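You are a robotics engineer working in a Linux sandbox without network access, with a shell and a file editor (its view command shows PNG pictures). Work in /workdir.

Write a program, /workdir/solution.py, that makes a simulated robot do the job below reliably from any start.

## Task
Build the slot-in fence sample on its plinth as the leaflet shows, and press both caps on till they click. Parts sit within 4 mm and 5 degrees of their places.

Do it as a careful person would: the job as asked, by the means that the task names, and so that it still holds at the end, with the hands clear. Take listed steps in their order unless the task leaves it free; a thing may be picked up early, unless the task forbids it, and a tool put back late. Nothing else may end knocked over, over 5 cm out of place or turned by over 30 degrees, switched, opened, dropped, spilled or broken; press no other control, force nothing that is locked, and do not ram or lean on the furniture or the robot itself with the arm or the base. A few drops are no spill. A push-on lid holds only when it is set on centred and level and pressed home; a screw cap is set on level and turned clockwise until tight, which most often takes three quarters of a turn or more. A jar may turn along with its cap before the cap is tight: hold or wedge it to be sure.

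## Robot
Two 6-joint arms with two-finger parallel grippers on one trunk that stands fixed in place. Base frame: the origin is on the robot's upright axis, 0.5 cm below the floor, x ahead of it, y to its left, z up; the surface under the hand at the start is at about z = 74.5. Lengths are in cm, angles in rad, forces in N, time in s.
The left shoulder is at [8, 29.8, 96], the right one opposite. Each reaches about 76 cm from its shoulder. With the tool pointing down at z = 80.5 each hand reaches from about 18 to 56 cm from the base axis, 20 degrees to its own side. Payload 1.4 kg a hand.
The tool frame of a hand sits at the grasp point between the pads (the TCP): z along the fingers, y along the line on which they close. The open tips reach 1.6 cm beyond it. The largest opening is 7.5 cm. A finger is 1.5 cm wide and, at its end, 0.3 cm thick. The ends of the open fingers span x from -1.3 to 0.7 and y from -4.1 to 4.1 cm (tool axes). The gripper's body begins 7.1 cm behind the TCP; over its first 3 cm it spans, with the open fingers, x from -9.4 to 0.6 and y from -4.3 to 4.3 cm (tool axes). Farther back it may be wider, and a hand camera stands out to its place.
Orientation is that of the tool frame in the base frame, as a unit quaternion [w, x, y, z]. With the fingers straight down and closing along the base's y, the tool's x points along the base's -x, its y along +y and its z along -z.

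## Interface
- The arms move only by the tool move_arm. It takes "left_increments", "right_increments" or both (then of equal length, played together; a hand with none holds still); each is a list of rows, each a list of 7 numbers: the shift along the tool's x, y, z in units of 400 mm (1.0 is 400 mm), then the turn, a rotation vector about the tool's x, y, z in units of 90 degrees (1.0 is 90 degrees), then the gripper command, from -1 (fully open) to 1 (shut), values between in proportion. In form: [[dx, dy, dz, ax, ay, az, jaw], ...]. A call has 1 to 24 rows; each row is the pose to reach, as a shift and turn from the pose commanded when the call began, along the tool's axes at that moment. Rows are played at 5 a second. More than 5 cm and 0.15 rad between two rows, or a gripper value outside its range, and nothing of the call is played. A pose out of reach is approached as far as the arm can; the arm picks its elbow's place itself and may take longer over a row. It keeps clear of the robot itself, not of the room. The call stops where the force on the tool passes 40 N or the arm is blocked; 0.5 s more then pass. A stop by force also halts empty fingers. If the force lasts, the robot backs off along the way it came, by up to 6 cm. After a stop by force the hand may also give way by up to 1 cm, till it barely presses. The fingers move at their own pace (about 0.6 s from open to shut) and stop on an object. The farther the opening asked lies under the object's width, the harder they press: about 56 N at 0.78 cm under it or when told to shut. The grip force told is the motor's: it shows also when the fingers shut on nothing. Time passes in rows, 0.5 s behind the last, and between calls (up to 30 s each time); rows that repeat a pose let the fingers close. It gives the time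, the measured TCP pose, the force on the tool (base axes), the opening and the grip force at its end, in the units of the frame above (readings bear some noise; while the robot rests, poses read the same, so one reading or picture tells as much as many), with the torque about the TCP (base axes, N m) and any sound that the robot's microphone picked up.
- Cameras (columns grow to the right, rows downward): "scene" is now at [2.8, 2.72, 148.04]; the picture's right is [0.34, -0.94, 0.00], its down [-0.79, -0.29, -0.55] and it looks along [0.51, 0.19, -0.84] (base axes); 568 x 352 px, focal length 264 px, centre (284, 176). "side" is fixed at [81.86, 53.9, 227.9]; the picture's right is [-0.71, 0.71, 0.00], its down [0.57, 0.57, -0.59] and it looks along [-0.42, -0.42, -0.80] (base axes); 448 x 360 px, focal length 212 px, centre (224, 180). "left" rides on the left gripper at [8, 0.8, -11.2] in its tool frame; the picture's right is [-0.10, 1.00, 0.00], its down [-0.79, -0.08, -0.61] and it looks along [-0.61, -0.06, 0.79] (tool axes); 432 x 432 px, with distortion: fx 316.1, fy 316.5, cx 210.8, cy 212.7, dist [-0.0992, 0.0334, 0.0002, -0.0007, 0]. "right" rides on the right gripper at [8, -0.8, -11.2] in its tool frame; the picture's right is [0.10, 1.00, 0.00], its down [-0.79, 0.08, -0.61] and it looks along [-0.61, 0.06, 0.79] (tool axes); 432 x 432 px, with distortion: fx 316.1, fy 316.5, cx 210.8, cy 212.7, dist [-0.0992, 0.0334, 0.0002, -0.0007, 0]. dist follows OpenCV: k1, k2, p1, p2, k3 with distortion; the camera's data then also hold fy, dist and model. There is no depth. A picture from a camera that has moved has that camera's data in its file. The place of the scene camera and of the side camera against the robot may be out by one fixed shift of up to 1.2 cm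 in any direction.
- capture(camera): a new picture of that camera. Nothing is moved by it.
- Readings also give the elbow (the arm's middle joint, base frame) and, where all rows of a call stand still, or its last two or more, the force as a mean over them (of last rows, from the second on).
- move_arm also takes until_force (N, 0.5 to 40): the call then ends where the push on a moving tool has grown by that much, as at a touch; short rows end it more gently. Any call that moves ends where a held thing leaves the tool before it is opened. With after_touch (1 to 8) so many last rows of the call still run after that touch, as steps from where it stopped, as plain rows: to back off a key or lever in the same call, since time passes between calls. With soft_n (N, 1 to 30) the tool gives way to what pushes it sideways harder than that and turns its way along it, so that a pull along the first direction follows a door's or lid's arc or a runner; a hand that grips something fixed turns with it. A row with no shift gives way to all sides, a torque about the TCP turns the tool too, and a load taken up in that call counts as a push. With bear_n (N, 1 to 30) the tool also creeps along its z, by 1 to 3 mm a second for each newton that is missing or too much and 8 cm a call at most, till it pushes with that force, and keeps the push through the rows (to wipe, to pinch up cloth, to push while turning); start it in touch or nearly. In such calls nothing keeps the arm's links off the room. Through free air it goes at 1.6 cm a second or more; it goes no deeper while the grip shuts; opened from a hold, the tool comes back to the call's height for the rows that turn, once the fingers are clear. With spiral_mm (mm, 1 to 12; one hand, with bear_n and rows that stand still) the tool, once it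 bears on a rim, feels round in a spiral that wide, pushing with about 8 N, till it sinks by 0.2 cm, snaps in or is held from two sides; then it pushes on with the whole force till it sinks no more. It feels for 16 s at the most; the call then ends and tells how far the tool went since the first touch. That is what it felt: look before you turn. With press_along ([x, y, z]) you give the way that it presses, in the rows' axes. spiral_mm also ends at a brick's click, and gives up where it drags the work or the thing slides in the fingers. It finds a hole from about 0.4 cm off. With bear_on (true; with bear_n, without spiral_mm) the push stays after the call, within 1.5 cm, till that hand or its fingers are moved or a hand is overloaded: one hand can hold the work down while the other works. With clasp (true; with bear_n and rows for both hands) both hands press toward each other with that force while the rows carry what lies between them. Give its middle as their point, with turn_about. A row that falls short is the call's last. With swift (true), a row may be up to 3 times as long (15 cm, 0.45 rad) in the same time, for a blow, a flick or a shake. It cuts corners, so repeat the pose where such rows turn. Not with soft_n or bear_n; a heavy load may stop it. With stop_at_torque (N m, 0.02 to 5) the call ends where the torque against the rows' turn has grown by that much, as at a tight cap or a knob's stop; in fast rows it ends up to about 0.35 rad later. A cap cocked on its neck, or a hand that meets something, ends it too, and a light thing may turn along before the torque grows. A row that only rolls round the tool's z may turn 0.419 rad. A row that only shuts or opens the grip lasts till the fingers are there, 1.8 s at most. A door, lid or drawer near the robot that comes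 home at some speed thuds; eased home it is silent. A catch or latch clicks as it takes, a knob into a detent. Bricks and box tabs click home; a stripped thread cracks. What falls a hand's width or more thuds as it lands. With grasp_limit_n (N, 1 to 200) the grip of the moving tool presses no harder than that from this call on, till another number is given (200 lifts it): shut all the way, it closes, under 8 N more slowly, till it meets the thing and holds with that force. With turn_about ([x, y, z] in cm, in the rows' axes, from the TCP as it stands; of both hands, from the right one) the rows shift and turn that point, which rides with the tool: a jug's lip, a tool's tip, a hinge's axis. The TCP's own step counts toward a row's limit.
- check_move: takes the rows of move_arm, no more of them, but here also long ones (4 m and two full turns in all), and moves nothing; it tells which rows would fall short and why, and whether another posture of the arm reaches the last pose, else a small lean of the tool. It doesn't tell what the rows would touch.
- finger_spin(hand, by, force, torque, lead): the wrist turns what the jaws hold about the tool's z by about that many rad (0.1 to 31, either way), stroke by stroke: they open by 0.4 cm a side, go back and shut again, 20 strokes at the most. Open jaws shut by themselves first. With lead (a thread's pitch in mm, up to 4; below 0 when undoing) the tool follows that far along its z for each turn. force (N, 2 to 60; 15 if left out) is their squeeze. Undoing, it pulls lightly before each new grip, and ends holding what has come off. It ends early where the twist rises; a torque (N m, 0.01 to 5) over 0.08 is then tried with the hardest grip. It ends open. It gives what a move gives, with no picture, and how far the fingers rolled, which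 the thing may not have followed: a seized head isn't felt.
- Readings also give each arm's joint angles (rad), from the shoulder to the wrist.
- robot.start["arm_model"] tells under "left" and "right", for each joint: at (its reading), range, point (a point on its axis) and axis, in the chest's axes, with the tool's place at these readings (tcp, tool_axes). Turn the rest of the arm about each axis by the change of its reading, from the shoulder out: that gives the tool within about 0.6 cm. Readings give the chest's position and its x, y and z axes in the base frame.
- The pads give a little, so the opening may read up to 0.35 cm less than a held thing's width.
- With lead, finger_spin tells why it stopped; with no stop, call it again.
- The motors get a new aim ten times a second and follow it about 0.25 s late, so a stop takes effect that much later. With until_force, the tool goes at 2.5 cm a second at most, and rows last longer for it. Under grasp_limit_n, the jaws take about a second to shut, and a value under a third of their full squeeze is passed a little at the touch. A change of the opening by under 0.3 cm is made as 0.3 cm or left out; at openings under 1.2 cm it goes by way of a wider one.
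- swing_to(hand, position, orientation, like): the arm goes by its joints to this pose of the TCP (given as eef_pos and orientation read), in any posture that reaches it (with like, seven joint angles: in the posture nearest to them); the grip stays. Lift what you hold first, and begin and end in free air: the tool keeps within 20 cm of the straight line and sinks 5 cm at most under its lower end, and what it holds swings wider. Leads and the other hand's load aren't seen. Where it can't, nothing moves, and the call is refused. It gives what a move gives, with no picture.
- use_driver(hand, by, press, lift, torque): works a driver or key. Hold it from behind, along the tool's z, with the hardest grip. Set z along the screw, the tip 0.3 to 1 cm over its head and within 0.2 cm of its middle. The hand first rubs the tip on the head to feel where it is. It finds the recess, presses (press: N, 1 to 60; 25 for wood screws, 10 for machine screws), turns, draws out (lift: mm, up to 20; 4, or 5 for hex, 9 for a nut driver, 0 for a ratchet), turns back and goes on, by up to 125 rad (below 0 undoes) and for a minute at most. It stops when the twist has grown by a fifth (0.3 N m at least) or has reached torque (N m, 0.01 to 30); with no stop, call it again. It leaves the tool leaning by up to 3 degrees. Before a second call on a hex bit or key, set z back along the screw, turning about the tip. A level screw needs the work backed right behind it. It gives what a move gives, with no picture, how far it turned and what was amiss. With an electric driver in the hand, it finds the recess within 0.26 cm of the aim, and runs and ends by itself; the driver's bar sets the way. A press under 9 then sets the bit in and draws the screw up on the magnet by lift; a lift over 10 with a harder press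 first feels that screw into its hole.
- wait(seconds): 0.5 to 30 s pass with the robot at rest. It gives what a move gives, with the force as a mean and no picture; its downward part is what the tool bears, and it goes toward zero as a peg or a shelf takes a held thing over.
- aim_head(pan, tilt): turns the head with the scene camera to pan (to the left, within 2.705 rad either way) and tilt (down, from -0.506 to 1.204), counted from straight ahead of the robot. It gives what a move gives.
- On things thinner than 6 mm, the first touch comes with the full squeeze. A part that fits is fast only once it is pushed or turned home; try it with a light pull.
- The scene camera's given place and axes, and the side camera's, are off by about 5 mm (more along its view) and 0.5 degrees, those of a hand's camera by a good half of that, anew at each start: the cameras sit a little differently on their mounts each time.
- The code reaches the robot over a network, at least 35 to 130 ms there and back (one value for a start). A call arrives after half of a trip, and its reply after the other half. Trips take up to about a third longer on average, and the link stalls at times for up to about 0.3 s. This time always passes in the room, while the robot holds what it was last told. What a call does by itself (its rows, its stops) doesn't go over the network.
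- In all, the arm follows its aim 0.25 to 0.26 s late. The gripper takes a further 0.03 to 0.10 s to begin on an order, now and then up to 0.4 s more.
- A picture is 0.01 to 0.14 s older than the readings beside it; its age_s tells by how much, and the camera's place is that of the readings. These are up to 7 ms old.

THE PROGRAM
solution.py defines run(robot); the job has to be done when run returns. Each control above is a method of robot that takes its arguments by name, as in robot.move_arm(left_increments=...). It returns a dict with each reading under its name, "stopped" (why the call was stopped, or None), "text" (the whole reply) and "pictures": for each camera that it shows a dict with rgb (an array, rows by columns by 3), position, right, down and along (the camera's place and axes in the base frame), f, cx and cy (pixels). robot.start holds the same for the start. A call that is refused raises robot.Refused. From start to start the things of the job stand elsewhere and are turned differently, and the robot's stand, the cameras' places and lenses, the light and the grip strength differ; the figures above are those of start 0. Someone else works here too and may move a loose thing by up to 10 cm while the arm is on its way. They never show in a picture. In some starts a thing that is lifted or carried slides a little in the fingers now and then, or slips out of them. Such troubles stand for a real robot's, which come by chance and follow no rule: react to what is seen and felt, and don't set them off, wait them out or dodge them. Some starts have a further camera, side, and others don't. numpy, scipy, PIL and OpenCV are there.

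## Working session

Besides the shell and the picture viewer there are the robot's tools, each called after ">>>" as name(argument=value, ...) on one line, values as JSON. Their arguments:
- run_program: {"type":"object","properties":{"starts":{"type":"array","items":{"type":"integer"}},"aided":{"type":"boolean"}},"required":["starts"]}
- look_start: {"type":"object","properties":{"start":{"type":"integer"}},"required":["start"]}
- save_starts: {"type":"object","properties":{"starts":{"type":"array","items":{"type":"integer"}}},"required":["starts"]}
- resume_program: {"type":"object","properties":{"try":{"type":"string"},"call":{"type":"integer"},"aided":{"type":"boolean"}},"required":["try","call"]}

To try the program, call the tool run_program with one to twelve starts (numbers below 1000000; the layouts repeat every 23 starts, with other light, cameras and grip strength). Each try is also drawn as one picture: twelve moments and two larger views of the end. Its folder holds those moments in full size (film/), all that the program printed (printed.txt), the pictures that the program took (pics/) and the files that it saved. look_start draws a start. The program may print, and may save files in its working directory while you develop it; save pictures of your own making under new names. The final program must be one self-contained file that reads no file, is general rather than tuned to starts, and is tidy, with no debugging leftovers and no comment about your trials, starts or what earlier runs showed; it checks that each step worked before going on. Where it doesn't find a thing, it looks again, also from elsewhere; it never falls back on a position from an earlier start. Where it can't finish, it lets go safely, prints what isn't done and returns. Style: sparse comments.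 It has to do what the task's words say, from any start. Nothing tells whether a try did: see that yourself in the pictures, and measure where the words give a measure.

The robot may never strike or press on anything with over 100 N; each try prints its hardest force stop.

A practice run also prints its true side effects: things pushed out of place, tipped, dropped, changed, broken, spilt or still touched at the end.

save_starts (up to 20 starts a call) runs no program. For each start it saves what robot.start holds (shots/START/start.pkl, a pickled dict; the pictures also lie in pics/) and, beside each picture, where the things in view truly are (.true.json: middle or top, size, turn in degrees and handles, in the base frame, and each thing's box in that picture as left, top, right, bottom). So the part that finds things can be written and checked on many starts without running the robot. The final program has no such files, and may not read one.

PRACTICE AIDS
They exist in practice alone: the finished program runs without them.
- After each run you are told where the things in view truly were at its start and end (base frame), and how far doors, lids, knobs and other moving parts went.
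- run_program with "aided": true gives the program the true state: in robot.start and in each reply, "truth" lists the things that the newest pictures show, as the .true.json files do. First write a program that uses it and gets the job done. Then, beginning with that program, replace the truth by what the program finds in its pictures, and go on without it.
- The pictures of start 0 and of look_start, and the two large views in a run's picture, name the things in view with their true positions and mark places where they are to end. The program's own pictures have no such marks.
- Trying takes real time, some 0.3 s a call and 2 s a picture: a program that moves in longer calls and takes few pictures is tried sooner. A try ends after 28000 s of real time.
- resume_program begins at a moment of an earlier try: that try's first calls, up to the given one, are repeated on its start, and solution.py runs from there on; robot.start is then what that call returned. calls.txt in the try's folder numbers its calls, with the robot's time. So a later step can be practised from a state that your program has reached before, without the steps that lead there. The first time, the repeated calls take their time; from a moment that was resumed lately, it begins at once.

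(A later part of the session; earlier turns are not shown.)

```bash
cd /workdir; ls; ls src tools runs; cat src/kin.py
```

```text
pics
runs
shots
solution.py
src
start0
tools
v
runs:
002_start1
004_start0
005_start0
006_start0
007_start0
007_start6

src:
kin.py
p1.py
p2.py
p3.py
probe_common.py

tools:
c1.py
cal1.pkl
crop.py
dims.py
kin0.py
mont.py
stats.py
t_kin.py
v0.py
"""Builds the slot-in fence sample: posts, rail, slats, rail, caps."""
import itertools
from collections import namedtuple

import cv2
import numpy as np
from scipy.spatial.transform import Rotation

# ---------------------------------------------------------------- geometry

UP = np.array([0., 0., 1.])
deg = np.radians
norm = np.linalg.norm


def unit(v):
    v = np.asarray(v, float)
    return v / norm(v, axis=-1, keepdims=True)


def rot(v):
    return cv2.Rodrigues(np.asarray(v, float))[0]


def rotvec(R):
    return Rotation.from_matrix(R).as_rotvec()


def turn(axis, angle):
    R = np.zeros(np.shape(angle) + (3, 3))
    i, j = (axis + 1) % 3, (axis + 2) % 3
    R[..., axis, axis] = 1
    R[..., i, i] = R[..., j, j] = np.cos(angle)
    R[..., j, i] = np.sin(angle)
    R[..., i, j] = -R[..., j, i]
    return R


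def wrap(a, period=2 * np.pi):
    return (a + period / 2) % period - period / 2


def pose(p=(0, 0, 0), R=np.eye(3)):
    T = np.zeros(np.shape(p)[:-1] + (4, 4))
    T[..., :3, :3], T[..., :3, 3], T[..., 3, 3] = R, p, 1
    return T


def inv(T):
    return pose(-T[:3, :3].T @ T[:3, 3], T[:3, :3].T)


def apply(T, pts):
    return np.asarray(pts, float) @ T[:3, :3].T + T[:3, 3]


def shifted(T, d):
    return pose(T[:3, 3] + d, T[:3, :3])


def twist(v):
    return pose(v[:3], rot(v[3:]))


def untwist(T):
    return np.r_[T[:3, 3], rotvec(T[:3, :3])]


def gap(A, B):
    return norm(A[:3, 3] - B[:3, 3]), norm(rotvec(A[:3, :3].T @ B[:3, :3]))


def between(A, B, n):
    d = untwist(inv(A) @ B)
    return [A @ twist(d * k / n) for k in range(1, n + 1)]


def heading(v):
    return np.arctan2(v[1], v[0])


def tool_axes(toward, lean=0., roll=0.):
    """Fingers down, leaning by `lean` toward a heading, then rolled about themselves."""
    return turn(2, toward) @ turn(1, -lean) @ np.diag([-1., 1., -1.]) @ turn(2, roll)


# ---------------------------------------------------------------- the arms' build

SIDE = {'left': 1, 'right': -1}
OTHER = {'left': 'right', 'right': 'left'}
LIMITS = np.array([[-1.9, 1.9], [-1.535, 2.059], [.035, 3.054], [-1.535, 1.535], [.25, 2.89], [-2.059, 2.059]])
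UPPER, FORE, FORE_BEND, LINK = 26.4, np.hypot(24.5, 6.), np.arctan2(6., 24.5), 7.4
WRIST_TO_TCP = np.array([4.4, 0., 16.63])
FULL_OPEN = 7.5


def shoulder(hand):
    return np.array([6., 30. * SIDE[hand], 96.])


def frames(hand, q):
    """The frames of the six joints and of the tool, for one posture or many."""
    q, s = np.asarray(q, float), SIDE[hand]
    steps = [(2, -s * q[..., 0], [2., 0, 0]), (1, q[..., 1], [0, 0, UPPER]), (1, q[..., 2], [-6., 0, 24.5]),
             (1, q[..., 3], [0, 0, LINK]), (0, s * (np.pi / 2 - q[..., 4]), [0., 0, 0]), (2, -s * q[..., 5], WRIST_TO_TCP)]
    R, p, out = np.eye(3), shoulder(hand) + np.zeros(q.shape[:-1] + (3,)), []
    for axis, angle, link in steps:
        R = R @ turn(axis, angle)
        out.append(pose(p, R))
        p = p + R @ link
    return out + [pose(p, R)]


def tool_at(hand, q):
    return frames(hand, q)[-1]


def solve(hand, T):
    """Elbow-up joint angles for a tool pose, and the room left in rad (below 0: out of reach)."""
    s, R = SIDE[hand], T[:3, :3]
    w = T[:3, 3] - R @ WRIST_TO_TCP - shoulder(hand)
    toward = heading(w)
    R = turn(2, -toward) @ R
    pitch = np.arctan2(R[0, 2], R[2, 2]) % (2 * np.pi)
    tilt = np.arcsin(np.clip(-R[1, 2], -1, 1))
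    R = (turn(1, pitch) @ turn(0, tilt)).T @ R
    r, h = np.hypot(w[0], w[1]) - 2. - LINK * np.sin(pitch), w[2] - LINK * np.cos(pitch)
    c = (r * r + h * h - UPPER ** 2 - FORE ** 2) / (2 * UPPER * FORE)
    bend = np.arccos(np.clip(c, -1, 1))
    q2 = np.arctan2(r, h) - np.arctan2(FORE * np.sin(bend), UPPER + FORE * np.cos(bend))
    q3 = bend + FORE_BEND
    q = np.array([-s * toward, q2, q3, pitch - q2 - q3, np.pi / 2 - s * tilt, -s * heading(R[:, 0])])
    return q, min((q - LIMITS[:, 0]).min(), (LIMITS[:, 1] - q).min(), .95 - c)


def hand_balls(hand, width):
    """Balls (x, y, z, radius) that fill the hand, in the tool frame."""
    finger = [(-.9, .15, 1.3, .3), (.4, .15, 1.3, .3), (-1.1, .3, 0, .4), (.3, .3, 0, .4), (0, .55, -1.8, .6),
              (-2.2, .55, -1.8, .6), (-.2, .8, -3.6, .8), (-3.6, .8, -3.6, .8), (-.4, 1., -5.6, 1.),
              (-3.4, 1., -5.6, 1.), (-6.4, 1., -5.8, 1.)]
    balls = [(x, s * (width / 2 + y), z, r) for x, y, z, r in finger for s in (1, -1)]
    balls += [(x, y, -8.2, 1.3) for x in (-8.3, -5.7, -3.1, -.5) for y in (-3.3, 0, 3.3)]
    balls += [(-4.4, 0, z, 3.2) for z in (-11.5, -15, -18.5)]
    side = .8 * SIDE[hand]
    return np.array(balls + [(8.8, side, -12.3, 2.2), (5.2, side, -13, 1.2), (2.8, side, -13, 1.2), (.4, side, -13, 1.2)])


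LINK_BALLS = [(1, [(0, 0, z, 4.2) for z in (8, 14, 20)]),
              (2, [(0, 0, 0, 5.5), (-5, 0, 1, 4.5)] + [(-6, 0, z, 3.6) for z in (6, 11, 16, 20)]),
              (3, [(0, 0, 0, 3.8), (-6.5, 0, LINK, 3.6), (-3, 0, 3.5, 3.)])]


def arm_balls(hand, q, in_hand):
    """Centres (..., n, 3) and radii of the hand's balls followed by the links' balls."""
    F = frames(hand, q)
    groups = [(6, in_hand)] + [(k, np.array(b, float)) for k, b in LINK_BALLS]
    centres = [b[:, :3] @ np.swapaxes(F[k][..., :3, :3], -1, -2) + F[k][..., None, :3, 3] for k, b in groups]
    return np.concatenate(centres, -2), np.concatenate([b[:, 3] for _, b in groups])


def box_distance(points, T, half):
    d = np.abs((points - T[:3, 3]) @ T[:3, :3]) - half
    return norm(np.maximum(d, 0), axis=-1) + np.minimum(d.max(-1), 0)


ROBOT_BOXES = [(pose([5, 0, 86]), np.array([12.3, 42.3, 2.3])), (pose([-3.8, 0, 120]), np.array([3., 3., 32.]))]
```

```bash
cd /workdir; cat src/probe_common.py; cat src/p3.py
```

```text
import pickle
def meas(r, h):
    w, x, y, z = r[h + '_orientation']
    return pose(r[h + '_eef_pos'], Rotation.from_quat([x, y, z, w]).as_matrix())

def joints(r, h):
    return np.delete(np.array(r[h + '_joint angles']), 2)

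def row(A, B, jaw):
    D = inv(A) @ B
    return [*map(float, D[:3, 3] / 40), *map(float, rotvec(D[:3, :3]) / (np.pi / 2)), float(jaw)]

class P:
    def __init__(s, robot):
        s.robot, s.r = robot, robot.start
        s.cmd = {h: meas(s.r, h) for h in SIDE}
        s.jaw = {h: -1 for h in SIDE}
        s.log = []
        s.truth = {}
        s.rng = np.random.default_rng(1)
        s.see(s.r)
    def see(s, r):
        for t in r.get('truth', []):
            s.truth[(t['name'], tuple(t['centre']))] = t
        s.boxes = list(ROBOT_BOXES)
        for t in s.truth.values():
            T = pose(t['centre'], turn(2, deg(t['yaw'])))
            s.boxes.append((T, np.array(t['size']) / 2))
            if 'plinth' in t['name']:
                s.plinth = t
                s.boxes.append((pose([40, 0, t['foot_top_z'][0] - 5]), np.array([100, 100, 5.])))
                s.boxes.append((T @ pose([0, 22, 10]), np.array([25, 12, 15.])))
    def snap(s, cam, tag=''):
        r = s.robot.capture(camera=cam)
        pic = dict(r['pictures'][cam])
        pic['rgb'] = cv2.imencode('.png', pic['rgb'])[1]
        s.log.append(dict(cam=cam, tag=tag, pic=pic, read={k: v for k, v in s.r.items() if k != 'pictures'}, truth=r.get('truth'), cmd=dict(s.cmd)))
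        return r
    def save(s):
        pickle.dump(dict(log=s.log, truth=list(s.truth.values())), open('log.pkl', 'wb'))
    def play(s, h, path, **kw):
        T = path[-1]
        while path:
            part, path = path[:24], path[24:]
            s.r = s.robot.move_arm(**{h + '_increments': [row(s.cmd[h], B, s.jaw[h]) for B in part]}, **kw)
            s.cmd[h] = part[-1]
            odd = [k for k in s.r if ' hand ' in k]
            if s.r['stopped'] or odd:
                print('STOP', s.r['stopped'], [(k, s.r[k]) for k in odd])
                s.cmd[h] = meas(s.r, h)
                break
        print('go', h, np.round(T[:3, 3], 2), 'err', np.round(meas(s.r, h)[:3, 3] - T[:3, 3], 2), 'dq', np.round(1000 * (joints(s.r, h) - solve(h, T)[0])), 'F', s.r[h + '_wrist_force'], 'op', s.r[h + '_opening'], s.r[h + '_grasp_force'], s.r['clock'], [v for k, v in s.r.items() if 'sound' in k or 'hear' in k])
        return s.r
    def line(s, h, T, step=2., hold=2, **kw):
        d, a = gap(s.cmd[h], T)
        return s.play(h, between(s.cmd[h], T, max(1, int(np.ceil(max(d / step, a / .1))))) + [T] * hold, **kw)
    def clear(s, h, Q):
        c, r = arm_balls(h, Q, hand_balls(h, 7.5))
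        oc, orad = arm_balls(OTHER[h], joints(s.r, OTHER[h]), hand_balls(OTHER[h], 7.5))
        d = min((box_distance(c, T, half) - r).min() for T, half in s.boxes)
        return min(d, (norm(c[..., None, :] - oc, axis=-1) - r[:, None] - orad).min())
    def goq(s, h, q1, hold=2):
        q0 = solve(h, s.cmd[h])[0]
        need = min(2.5, s.clear(h, q0) - .1, s.clear(h, q1) - .1)
        vias = [[]] + [[(q0 + q1) / 2 + s.rng.normal(0, .1 + k / 200, 6)] for k in range(150)]
        for via in vias:
            way = [q0] + via + [q1]
            if all(solve(h, tool_at(h, v))[1] > .03 and norm(solve(h, tool_at(h, v))[0] - v) < .01 for v in via) and all(s.clear(h, np.linspace(a, b, 25)) > need for a, b in zip(way, way[1:])):
                break
        else:
            print('NO PATH')
            return None
        rows = []
        for a, b in zip(way, way[1:]):
            for n in range(1, 200):
                path = list(tool_at(h, np.linspace(a, b, n + 1)))
                g = np.array([gap(u, v) for u, v in zip(path, path[1:])])
                if g[:, 0].max() < 4.5 and g[:, 1].max() < .14:
                    break
            rows += path[1:] + [path[-1]]
        return s.play(h, rows + [rows[-1]] * (hold - 1))
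    def go(s, h, T, hold=2):
        q1, room = solve(h, T)
        if room < .01:
            print('UNREACHABLE', T[:3, 3], q1, room)
            return None
        return s.goq(h, q1, hold)
    def grip(s, h, width, **kw):
        s.jaw[h] = 1 - 2 * width / 7.5
        return s.play(h, [s.cmd[h]] * 4, **kw)

def view(h, target, toward, lean, dist, roll=0, ray=-.3):
    R = tool_axes(toward, lean, roll)
    ray = R @ unit([ray, -.03 * SIDE[h], .95])
    return pose(np.array(target) - dist * ray - R @ [8, .8 * SIDE[h], -11.2], R)

def run(robot):
    np.set_printoptions(precision=3, suppress=True, linewidth=200)
    p = P(robot)
    park = {'left': [-1.5, -.2, 1.7, 1.2, 1.57, 0], 'right': [-1.1, -.2, 1.7, 1.2, 1.57, 0]}
    for h in SIDE:
        p.goq(h, np.array(park[h]))
    p.see(p.snap('scene', 'survey'))
    c = np.array(p.plinth['centre'])
    p.r = robot.aim_head(pan=float(heading(c) * .9), tilt=1.0)
    p.see(p.snap('scene', 'survey2'))
    rng = np.random.default_rng(int(c[0] * 10))
    for h in SIDE:
        targets = [('plinth', c, (24, 42))] * NV + [(t['name'], np.array(t['centre']), (28, 38) if 'post' in t['name'] else (20, 28)) for t in p.truth.values() if 'plinth' not in t['name'] and 'leaflet' not in t['name'] and (t['centre'][1] - c[1]) * SIDE[h] > 0]
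        for name, tgt, dist in targets:
            for k in range(3000):
                T = view(h, tgt + rng.normal(0, 1.5, 3) * [1, 1, 0], heading(tgt - shoulder(h)) + rng.uniform(-1, 1), rng.uniform(0, 1.1), rng.uniform(*dist), rng.uniform(-1.9, 1.9) * (rng.random() < .6))
                q, room = solve(h, T)
                if room > .08 and p.clear(h, q) > 3.5 and p.goq(h, q):
                    p.snap(h, name)
                    break
        p.goq(h, np.array(park[h]))
    p.save()
```

```bash
cd /workdir; cat tools/v0.py; cat tools/c1.py; cat tools/stats.py | head -40
```

```text
# first edge fitter: used to measure part dimensions and the arms' errors
import sys,pickle; sys.path.insert(0,'/workdir/src')
from kin import *
from scipy.spatial import ConvexHull
np.set_printoptions(precision=3,suppress=True,linewidth=200)
def block(x,y,z): return np.array(list(itertools.product(x,y,z)),float)
def planes(v):
    e=ConvexHull(v).equations
    return e[np.unique(np.round(e,5),axis=0,return_index=True)[1]]
def hidden(X,eye,solids,slack=.04):
    out=np.zeros(len(X),bool)
    for P in solids:
        a=X@P[:,:3].T+P[:,3]+slack; b=(eye@P[:,:3].T+P[:,3]+slack)-a
        with np.errstate(divide='ignore',invalid='ignore'): t=-a/b
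        lo=np.where(b<0,t,0).max(1).clip(0); hi=np.where(b>=0,t,1).min(1).clip(max=1)
        out|=lo<hi
    return out
def box_edges(x,y,z,bottom=True):
    E=[]
    for zz in (z if bottom else z[1:]): E+=loop(x,y,zz)
    return E+[[(a,b,z[0]),(a,b,z[1])] for a in x for b in y]
def loop(x,y,z):
    c=[(x[0],y[0],z),(x[1],y[0],z),(x[1],y[1],z),(x[0],y[1],z)]
    return [[c[i],c[(i+1)%4]] for i in range(4)]
def plinth(d):
    B=((-d['L'],d['L']),(-d['W'],d['W']),(d['z0'],d['h']))
    E=box_edges(*B); S=[block(*B)]
    for s in (-1,1):
        c=s*11
        for w,z in ((d['pw'],(d['h'],d['ph'])),(d['sw'],(d['ph'],5.5))):
            E+=box_edges((c-w,c+w),(-w,w),z,bottom=w==d['sw']); S.append(block((c-w,c+w),(-w,w),z))
        S[-1]=block((c-w,c+w),(-w,w),(z[0],5.5-d['cz']))
        E+=loop((c-d['iw'],c+d['iw']),(-d['iw'],d['iw']),5.5-d['cz'])
    E+=loop((-d['lw'],d['lw']),(d['l0'],d['l1']),d['h']+.02)
    return np.array(E,float),S
def own_hand(w):
    S=[block((-9.8,.9),(-4.8,4.8),(-10,-5.6))]
    for s in (-1,1): S.append(np.r_[block((-.9,.9),(s*(w/2-.2),s*(w/2+.5)),(1.9,)),block((-7.5,.9),(s*(w/2-.2),s*(w/2+2.5)),(-5.8,))])
    return S
class View:
    def __init__(s,pic):
        rgb=pic['rgb'] if pic['rgb'].ndim==3 else cv2.imdecode(pic['rgb'],1)
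        s.rgb=rgb.astype(np.float32)
        s.T=pose(pic['position'],Rotation.from_matrix(np.c_[pic['right'],pic['down'],pic['along']]).as_matrix()); s.T0=s.T.copy()
        s.f=np.array([pic['f'],pic.get('fy',pic['f'])]); s.c=np.array([pic['cx'],pic['cy']])-.5; s.k=pic.get('dist',np.zeros(5)); s.block=[]
    def pixel(s,X,T=None):
        T=s.T if T is None else T
        P=(X-T[:3,3])@T[:3,:3]; xy=P[...,:2]/np.maximum(P[...,2:],1); r=(xy**2).sum(-1,keepdims=True).clip(max=1.5)
        return xy*(1+s.k[0]*r+s.k[1]*r*r)*s.f+s.c
    def samples(s,E,S,step=5,margin=3):
        n=np.clip((norm(s.pixel(E[:,0])-s.pixel(E[:,1]),axis=1)/step).astype(int),0,80)
        e=np.repeat(np.arange(len(E)),n); t=np.concatenate([(np.arange(k)+.5)/k for k in n if k])
        X=E[e,0]+t[:,None]*(E[e,1]-E[e,0]); u=s.pixel(X); tan=unit(s.pixel(X+.01*unit(E[e,1]-E[e,0]))-u+1e-9)
        h,w=s.rgb.shape[:2]
        ok=(u>margin).all(1)&(u<[w-margin-1,h-margin-1]).all(1)&~hidden(X,s.T[:3,3],[planes(v) for v in S]+[planes(apply(s.T,v)) for v in s.block])
        return e[ok],t[ok],X[ok],u[ok],np.c_[-tan[:,1],tan[:,0]][ok]
    def search(s,u,n,R):
        d=np.arange(-R-2,R+3); tan=np.c_[n[:,1],-n[:,0]]
        P=0
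        for o in (-1.5,0,1.5):
            m=(u[:,None]+d[None,:,None]*n[:,None]+o*tan[:,None]).astype(np.float32)
            P=P+cv2.remap(s.rgb,m[...,0],m[...,1],cv2.INTER_CUBIC,borderMode=cv2.BORDER_REPLICATE)/3
        g=norm(P[:,2:]-P[:,:-2],axis=-1); lvl=P[:,1:-1].mean(-1)
        a,b,c=g[:,:-2],g[:,1:-1],g[:,2:]
        peak=(b>a)&(b>=c); pos=d[2:-2]+.5*(a-c)/np.minimum(a-2*b+c,-1e-6)
        st=b/(lvl[:,1:-1]+25); sc=np.where(peak&(st>.12),st/(st+.3),0)*np.exp(-.5*(d[2:-2]/(R*.6))**2)
        k=sc.argmax(1); i=np.arange(len(u))
        return pos[i,k],sc[i,k]>0
    def coarse(s,E,S,R=45):
        L=np.log(cv2.GaussianBlur(s.rgb,(0,0),1)+20); gx=cv2.Sobel(L,-1,1,0)/8; gy=cv2.Sobel(L,-1,0,1)/8
        maps=[]
        for k in range(12):
            a=k*np.pi/12; m=norm(gx*np.cos(a)+gy*np.sin(a),axis=-1)-1.5*norm(-gx*np.sin(a)+gy*np.cos(a),axis=-1); m=m.clip(0); m=(m/(m+.05)).astype(np.float32)
            maps.append(np.pad(cv2.GaussianBlur(m,(0,0),1.5),R+60))
        e,t,X,u,n=s.samples(E,S,7); best=(-1,); c=u.mean(0)
        for sc in (.94,.97,1,1.03,1.06):
          for a in deg(np.arange(-6,6.1,1.5)):
            M=turn(2,a)[:2,:2]; v=np.round((u-c)@M.T*sc+c).astype(int)+60; b=np.round((np.arctan2(n[:,1],n[:,0])+a)/(np.pi/12)).astype(int)%12
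            acc=sum(maps[k][y:y+2*R+1,x:x+2*R+1] for k,(x,y) in zip(b,v))/len(u)
            if acc.max()>best[0]: j,i=np.unravel_index(acc.argmax(),acc.shape); best=(acc.max(),v-60+[i-R,j-R])
        for _ in range(3): s.step(X,lambda T:(s.pixel(X,T)-best[1]).ravel(),np.ones(2*len(X))/(10*np.sqrt(len(X)/20)))
        return best[0]
    def step(s,X,res,w,sig=(1,1,1,.1,.1,.1)):
        r=res(s.T); J=np.array([(res(s.T@twist(1e-5*e))-r)/1e-5 for e in np.eye(6)]).T
        A=np.r_[J*w[:,None],np.diag(1/np.array(sig))]; b=np.r_[-r*w,-untwist(inv(s.T0)@s.T)/sig]
        s.T=s.T@twist(np.linalg.lstsq(A,b,rcond=None)[0]); s.cov=np.linalg.inv(A.T@A)
    def fit(s,E,S,Rs=(9,7,5,4,3,2,2)):
        for R in Rs:
            e,t,X,u,n=s.samples(E,S); d,ok=s.search(u,n,R); m=u+d[:,None]*n
            res=lambda T:((s.pixel(X,T)-m)*n).sum(1)
            for _ in range(3): s.step(X,res,ok/np.sqrt(1+(res(s.T)/(.25*R))**2)/1.2)
        s.match=(e[ok],t[ok],m[ok],n[ok]); r=res(s.T)
        return len(X),(ok&(abs(r)<1)).mean(),np.median(abs(r[ok]))
    def draw(s,E,S,sc=2):
        im=cv2.resize((255*(s.rgb[...,::-1]/255)**.7).astype(np.uint8),None,fx=sc,fy=sc,interpolation=cv2.INTER_CUBIC)
        for p in s.samples(E,S,4)[3]: cv2.circle(im,tuple(np.round((p+.5)*sc-.5).astype(int)),0,(0,0,255),2)
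        return im
def meas(r,h):
    w,x,y,z=r[h+'_orientation']; return pose(r[h+'_eef_pos'],Rotation.from_quat([x,y,z,w]).as_matrix())
def load(run):
    L=pickle.load(open(f'/workdir/runs/{run}/log.pkl','rb'))
    for l in L['log']:
        v=l['v']=View(l['pic'])
        if l['cam'] in SIDE:
            l['tool']=meas(l['read'],l['cam']); l['q']=np.delete(l['read'][l['cam']+'_joint angles'],2)
            v.block=[apply(inv(v.T)@l['tool'],b) for b in own_hand(l['read'][l['cam']+'_opening'])]
    return L
def placed(t,s): return pose([*t['centre'][:2],t['foot_top_z'][0]],turn(2,deg(t['yaw']))*s)
from v0 import *
from scipy.optimize import least_squares
d=dict(L=17,W=6,z0=.4,h=2.25,pw=4.,ph=2.6,sw=2.45,iw=2.1,cz=.1,lw=5.5,l0=-5.2,l1=-3.1)
V=[]
for run,s in (('007_start0',.986),('007_start6',1.082)):
    L=load(run); T=placed([t for t in L['truth'] if 'plinth' in t['name']][0],s)
    for l in L['log']:
        if l['tag']=='plinth': V.append((l['v'],T))
W=lambda d,T:(lambda E,S:(apply(T,E),[apply(T,v) for v in S]))(*plinth(d))
for v,T in V: v.sc=v.coarse(*W(d,T))
for it in range(7):
    Q=[v.fit(*W(d,T),Rs=(9,7,5,4,3) if it<2 else (3,2)) for v,T in V]
    H=0;g=0; keys=list(d); E0=plinth(d)[0]; dE=[(plinth({**d,k:d[k]+1e-4})[0]-E0)/1e-4 for k in keys]
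    for (v,T),q in zip(V,Q):
        e,t,m,n=v.match
        def res(Tc,E): return ((v.pixel(apply(T,E[e,0]+t[:,None]*(E[e,1]-E[e,0])),Tc)-m)*n).sum(1)
        r=res(v.T,E0); w=1/np.sqrt(1+(r/(1.5 if it<2 else .7))**2)
        Jc=np.array([(res(v.T@twist(1e-5*a),E0)-r)/1e-5 for a in np.eye(6)]).T*w[:,None]; Jd=np.array([(res(v.T,E0+1e-4*a)-r)/1e-4 for a in dE]).T*w[:,None]
        Jd-=Jc@np.linalg.lstsq(Jc,Jd,rcond=None)[0]; H=H+Jd.T@Jd; g=g+Jd.T@(r*w)
    for k,x in zip(keys,np.linalg.solve(H,-g)*1.3): d[k]+=x
    print({k:round(float(x),3) for k,x in d.items()},np.mean(Q,0))
print(np.round([q[1] for q in Q],2))
ims=[v.draw(*W(d,T),sc=1.5) for v,T in V[::15]]
cv2.imwrite('/workdir/v/a.png',cv2.vconcat([cv2.hconcat(ims[:3]),cv2.hconcat(ims[3:6])]))
out=[]
k=0
for run in ('007_start0','007_start6'):
    for l in load(run)['log']:
        if l['tag']=='plinth':
            v=V[k][0]; out.append(dict(run=run,h=l['cam'],q=l['q'],tool=l['tool'],T0=v.T0,T=v.T,cov=v.cov,good=Q[k][1],cmd=l['cmd'][l['cam']])); k+=1
pickle.dump(out,open('cal1.pkl','wb'))
for o in out:
    tool=o['T']@inv(o['T0'])@o['tool']
    if 0: print(o['h'][0],np.round(o['q'],2),'dp',np.round(tool[:3,3]-o['tool'][:3,3],2),'dR tool',np.round(np.degrees(untwist(inv(o['tool'])@tool)[3:]),2),'dq',np.round(np.degrees(solve(o['h'],tool)[0]-o['q']),1),round(o['good'],2))
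a=V[2][0].draw(*W(d,V[2][1]),sc=4); b=V[60][0].draw(*W(d,V[60][1]),sc=4)
cv2.imwrite('/workdir/v/a.png',cv2.vconcat([a[:800],b[:800]]))
import json,glob,pickle,numpy as np
def truth(i):
    seen={}
    for c in ['scene','side','left','right']:
        try: t=json.load(open(f'shots/{i}/pics/000_{c}.true.json'))
        except: continue
        for th in t['things']:
            seen[(th['name'],tuple(th['centre']))]=th
    return list(seen.values())
if __name__=='__main__':
  for i in range(25):
    s=pickle.load(open(f'shots/{i}/start.pkl','rb'))
    T=truth(i)
    print('==',i,list(s['pictures']),s['left_eef_pos'],s['right_eef_pos'],s['chest position'],s['pictures']['scene']['f'],s['pictures']['scene']['position'],s['pictures']['left']['f'])
    print('   '+' | '.join(f"{t['name'].split()[-1] if 'slat' not in t['name'] else t['name'].split()[0]} {t['centre'][0]:.0f},{t['centre'][1]:.0f} y{t['yaw']:.0f}"+(f" T{t['tilt']}" if t['tilt'] else '') for t in sorted(T,key=lambda t:t['name'])))
    print('   ',{t['name'].split()[-1]:t['size'] for t in T}, T[0]['foot_top_z'])
```

View /workdir/start0/pics/000_scene.png

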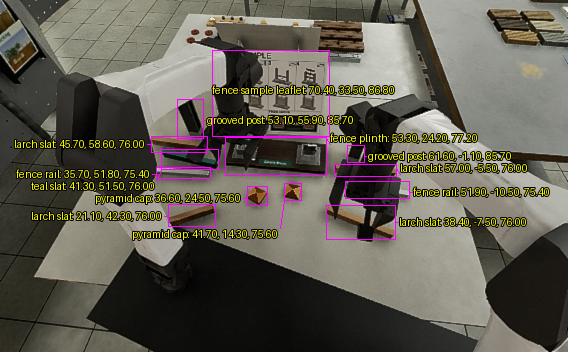

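```bash
cd /workdir; ls runs/005_start0/pics runs/006_start0/pics | grep png; cat tools/mont.py tools/crop.py; python tools/mont.py m.png 3 1.2 $(ls runs/005_start0/pics/*.png | grep -v scene | grep -v side | tail -9); ls v
```

```text
000_left.png
000_right.png
000_scene.png
000_side.png
004_scene.png
007_left.png
010_left.png
012_left.png
014_left.png
017_left.png
019_left.png
023_left.png
025_left.png
027_left.png
031_left.png
000_left.png
000_right.png
000_scene.png
000_side.png
006_left.png
007_scene.png
008_right.png
012_left.png
013_scene.png
014_right.png
018_left.png
019_scene.png
020_right.png
025_left.png
026_scene.png
027_right.png
031_left.png
032_scene.png
033_right.png
037_left.png
038_scene.png
039_right.png
045_left.png
046_scene.png
047_right.png
import sys,cv2,numpy as np
# usage: mont.py out cols scale files...
out,cols,sc=sys.argv[1],int(sys.argv[2]),float(sys.argv[3])
ims=[]
for f in sys.argv[4:]:
    im=cv2.imread(f); im=cv2.resize(im,None,fx=sc,fy=sc,interpolation=cv2.INTER_CUBIC if sc>1 else cv2.INTER_AREA)
    cv2.putText(im,'/'.join(f.split('/')[-3:]).replace('pics/','')[-28:],(3,12),cv2.FONT_HERSHEY_SIMPLEX,.42,(0,255,255),1)
    ims.append(im)
h=max(i.shape[0] for i in ims);w=max(i.shape[1] for i in ims)
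rows=(len(ims)+cols-1)//cols
M=np.zeros((rows*h,cols*w,3),np.uint8)
for k,i in enumerate(ims): M[k//cols*h:k//cols*h+i.shape[0],k%cols*w:k%cols*w+i.shape[1]]=i
cv2.imwrite(out,M)
import sys,cv2,numpy as np
# crop.py out gamma scale file:x0,y0,x1,y1 ...
out,g,sc=sys.argv[1],float(sys.argv[2]),float(sys.argv[3]); ims=[]
for a in sys.argv[4:]:
    f,b=a.split(':'); x0,y0,x1,y1=map(int,b.split(','))
    im=cv2.imread(f)[y0:y1,x0:x1]
    im=(255*(im/255.)**g).astype(np.uint8)
    ims.append(cv2.resize(im,None,fx=sc,fy=sc,interpolation=cv2.INTER_CUBIC))
h=max(i.shape[0] for i in ims)
cv2.imwrite(out,cv2.hconcat([cv2.copyMakeBorder(i,0,h-i.shape[0],0,4,cv2.BORDER_CONSTANT) for i in ims]))
a.png
b.png
```

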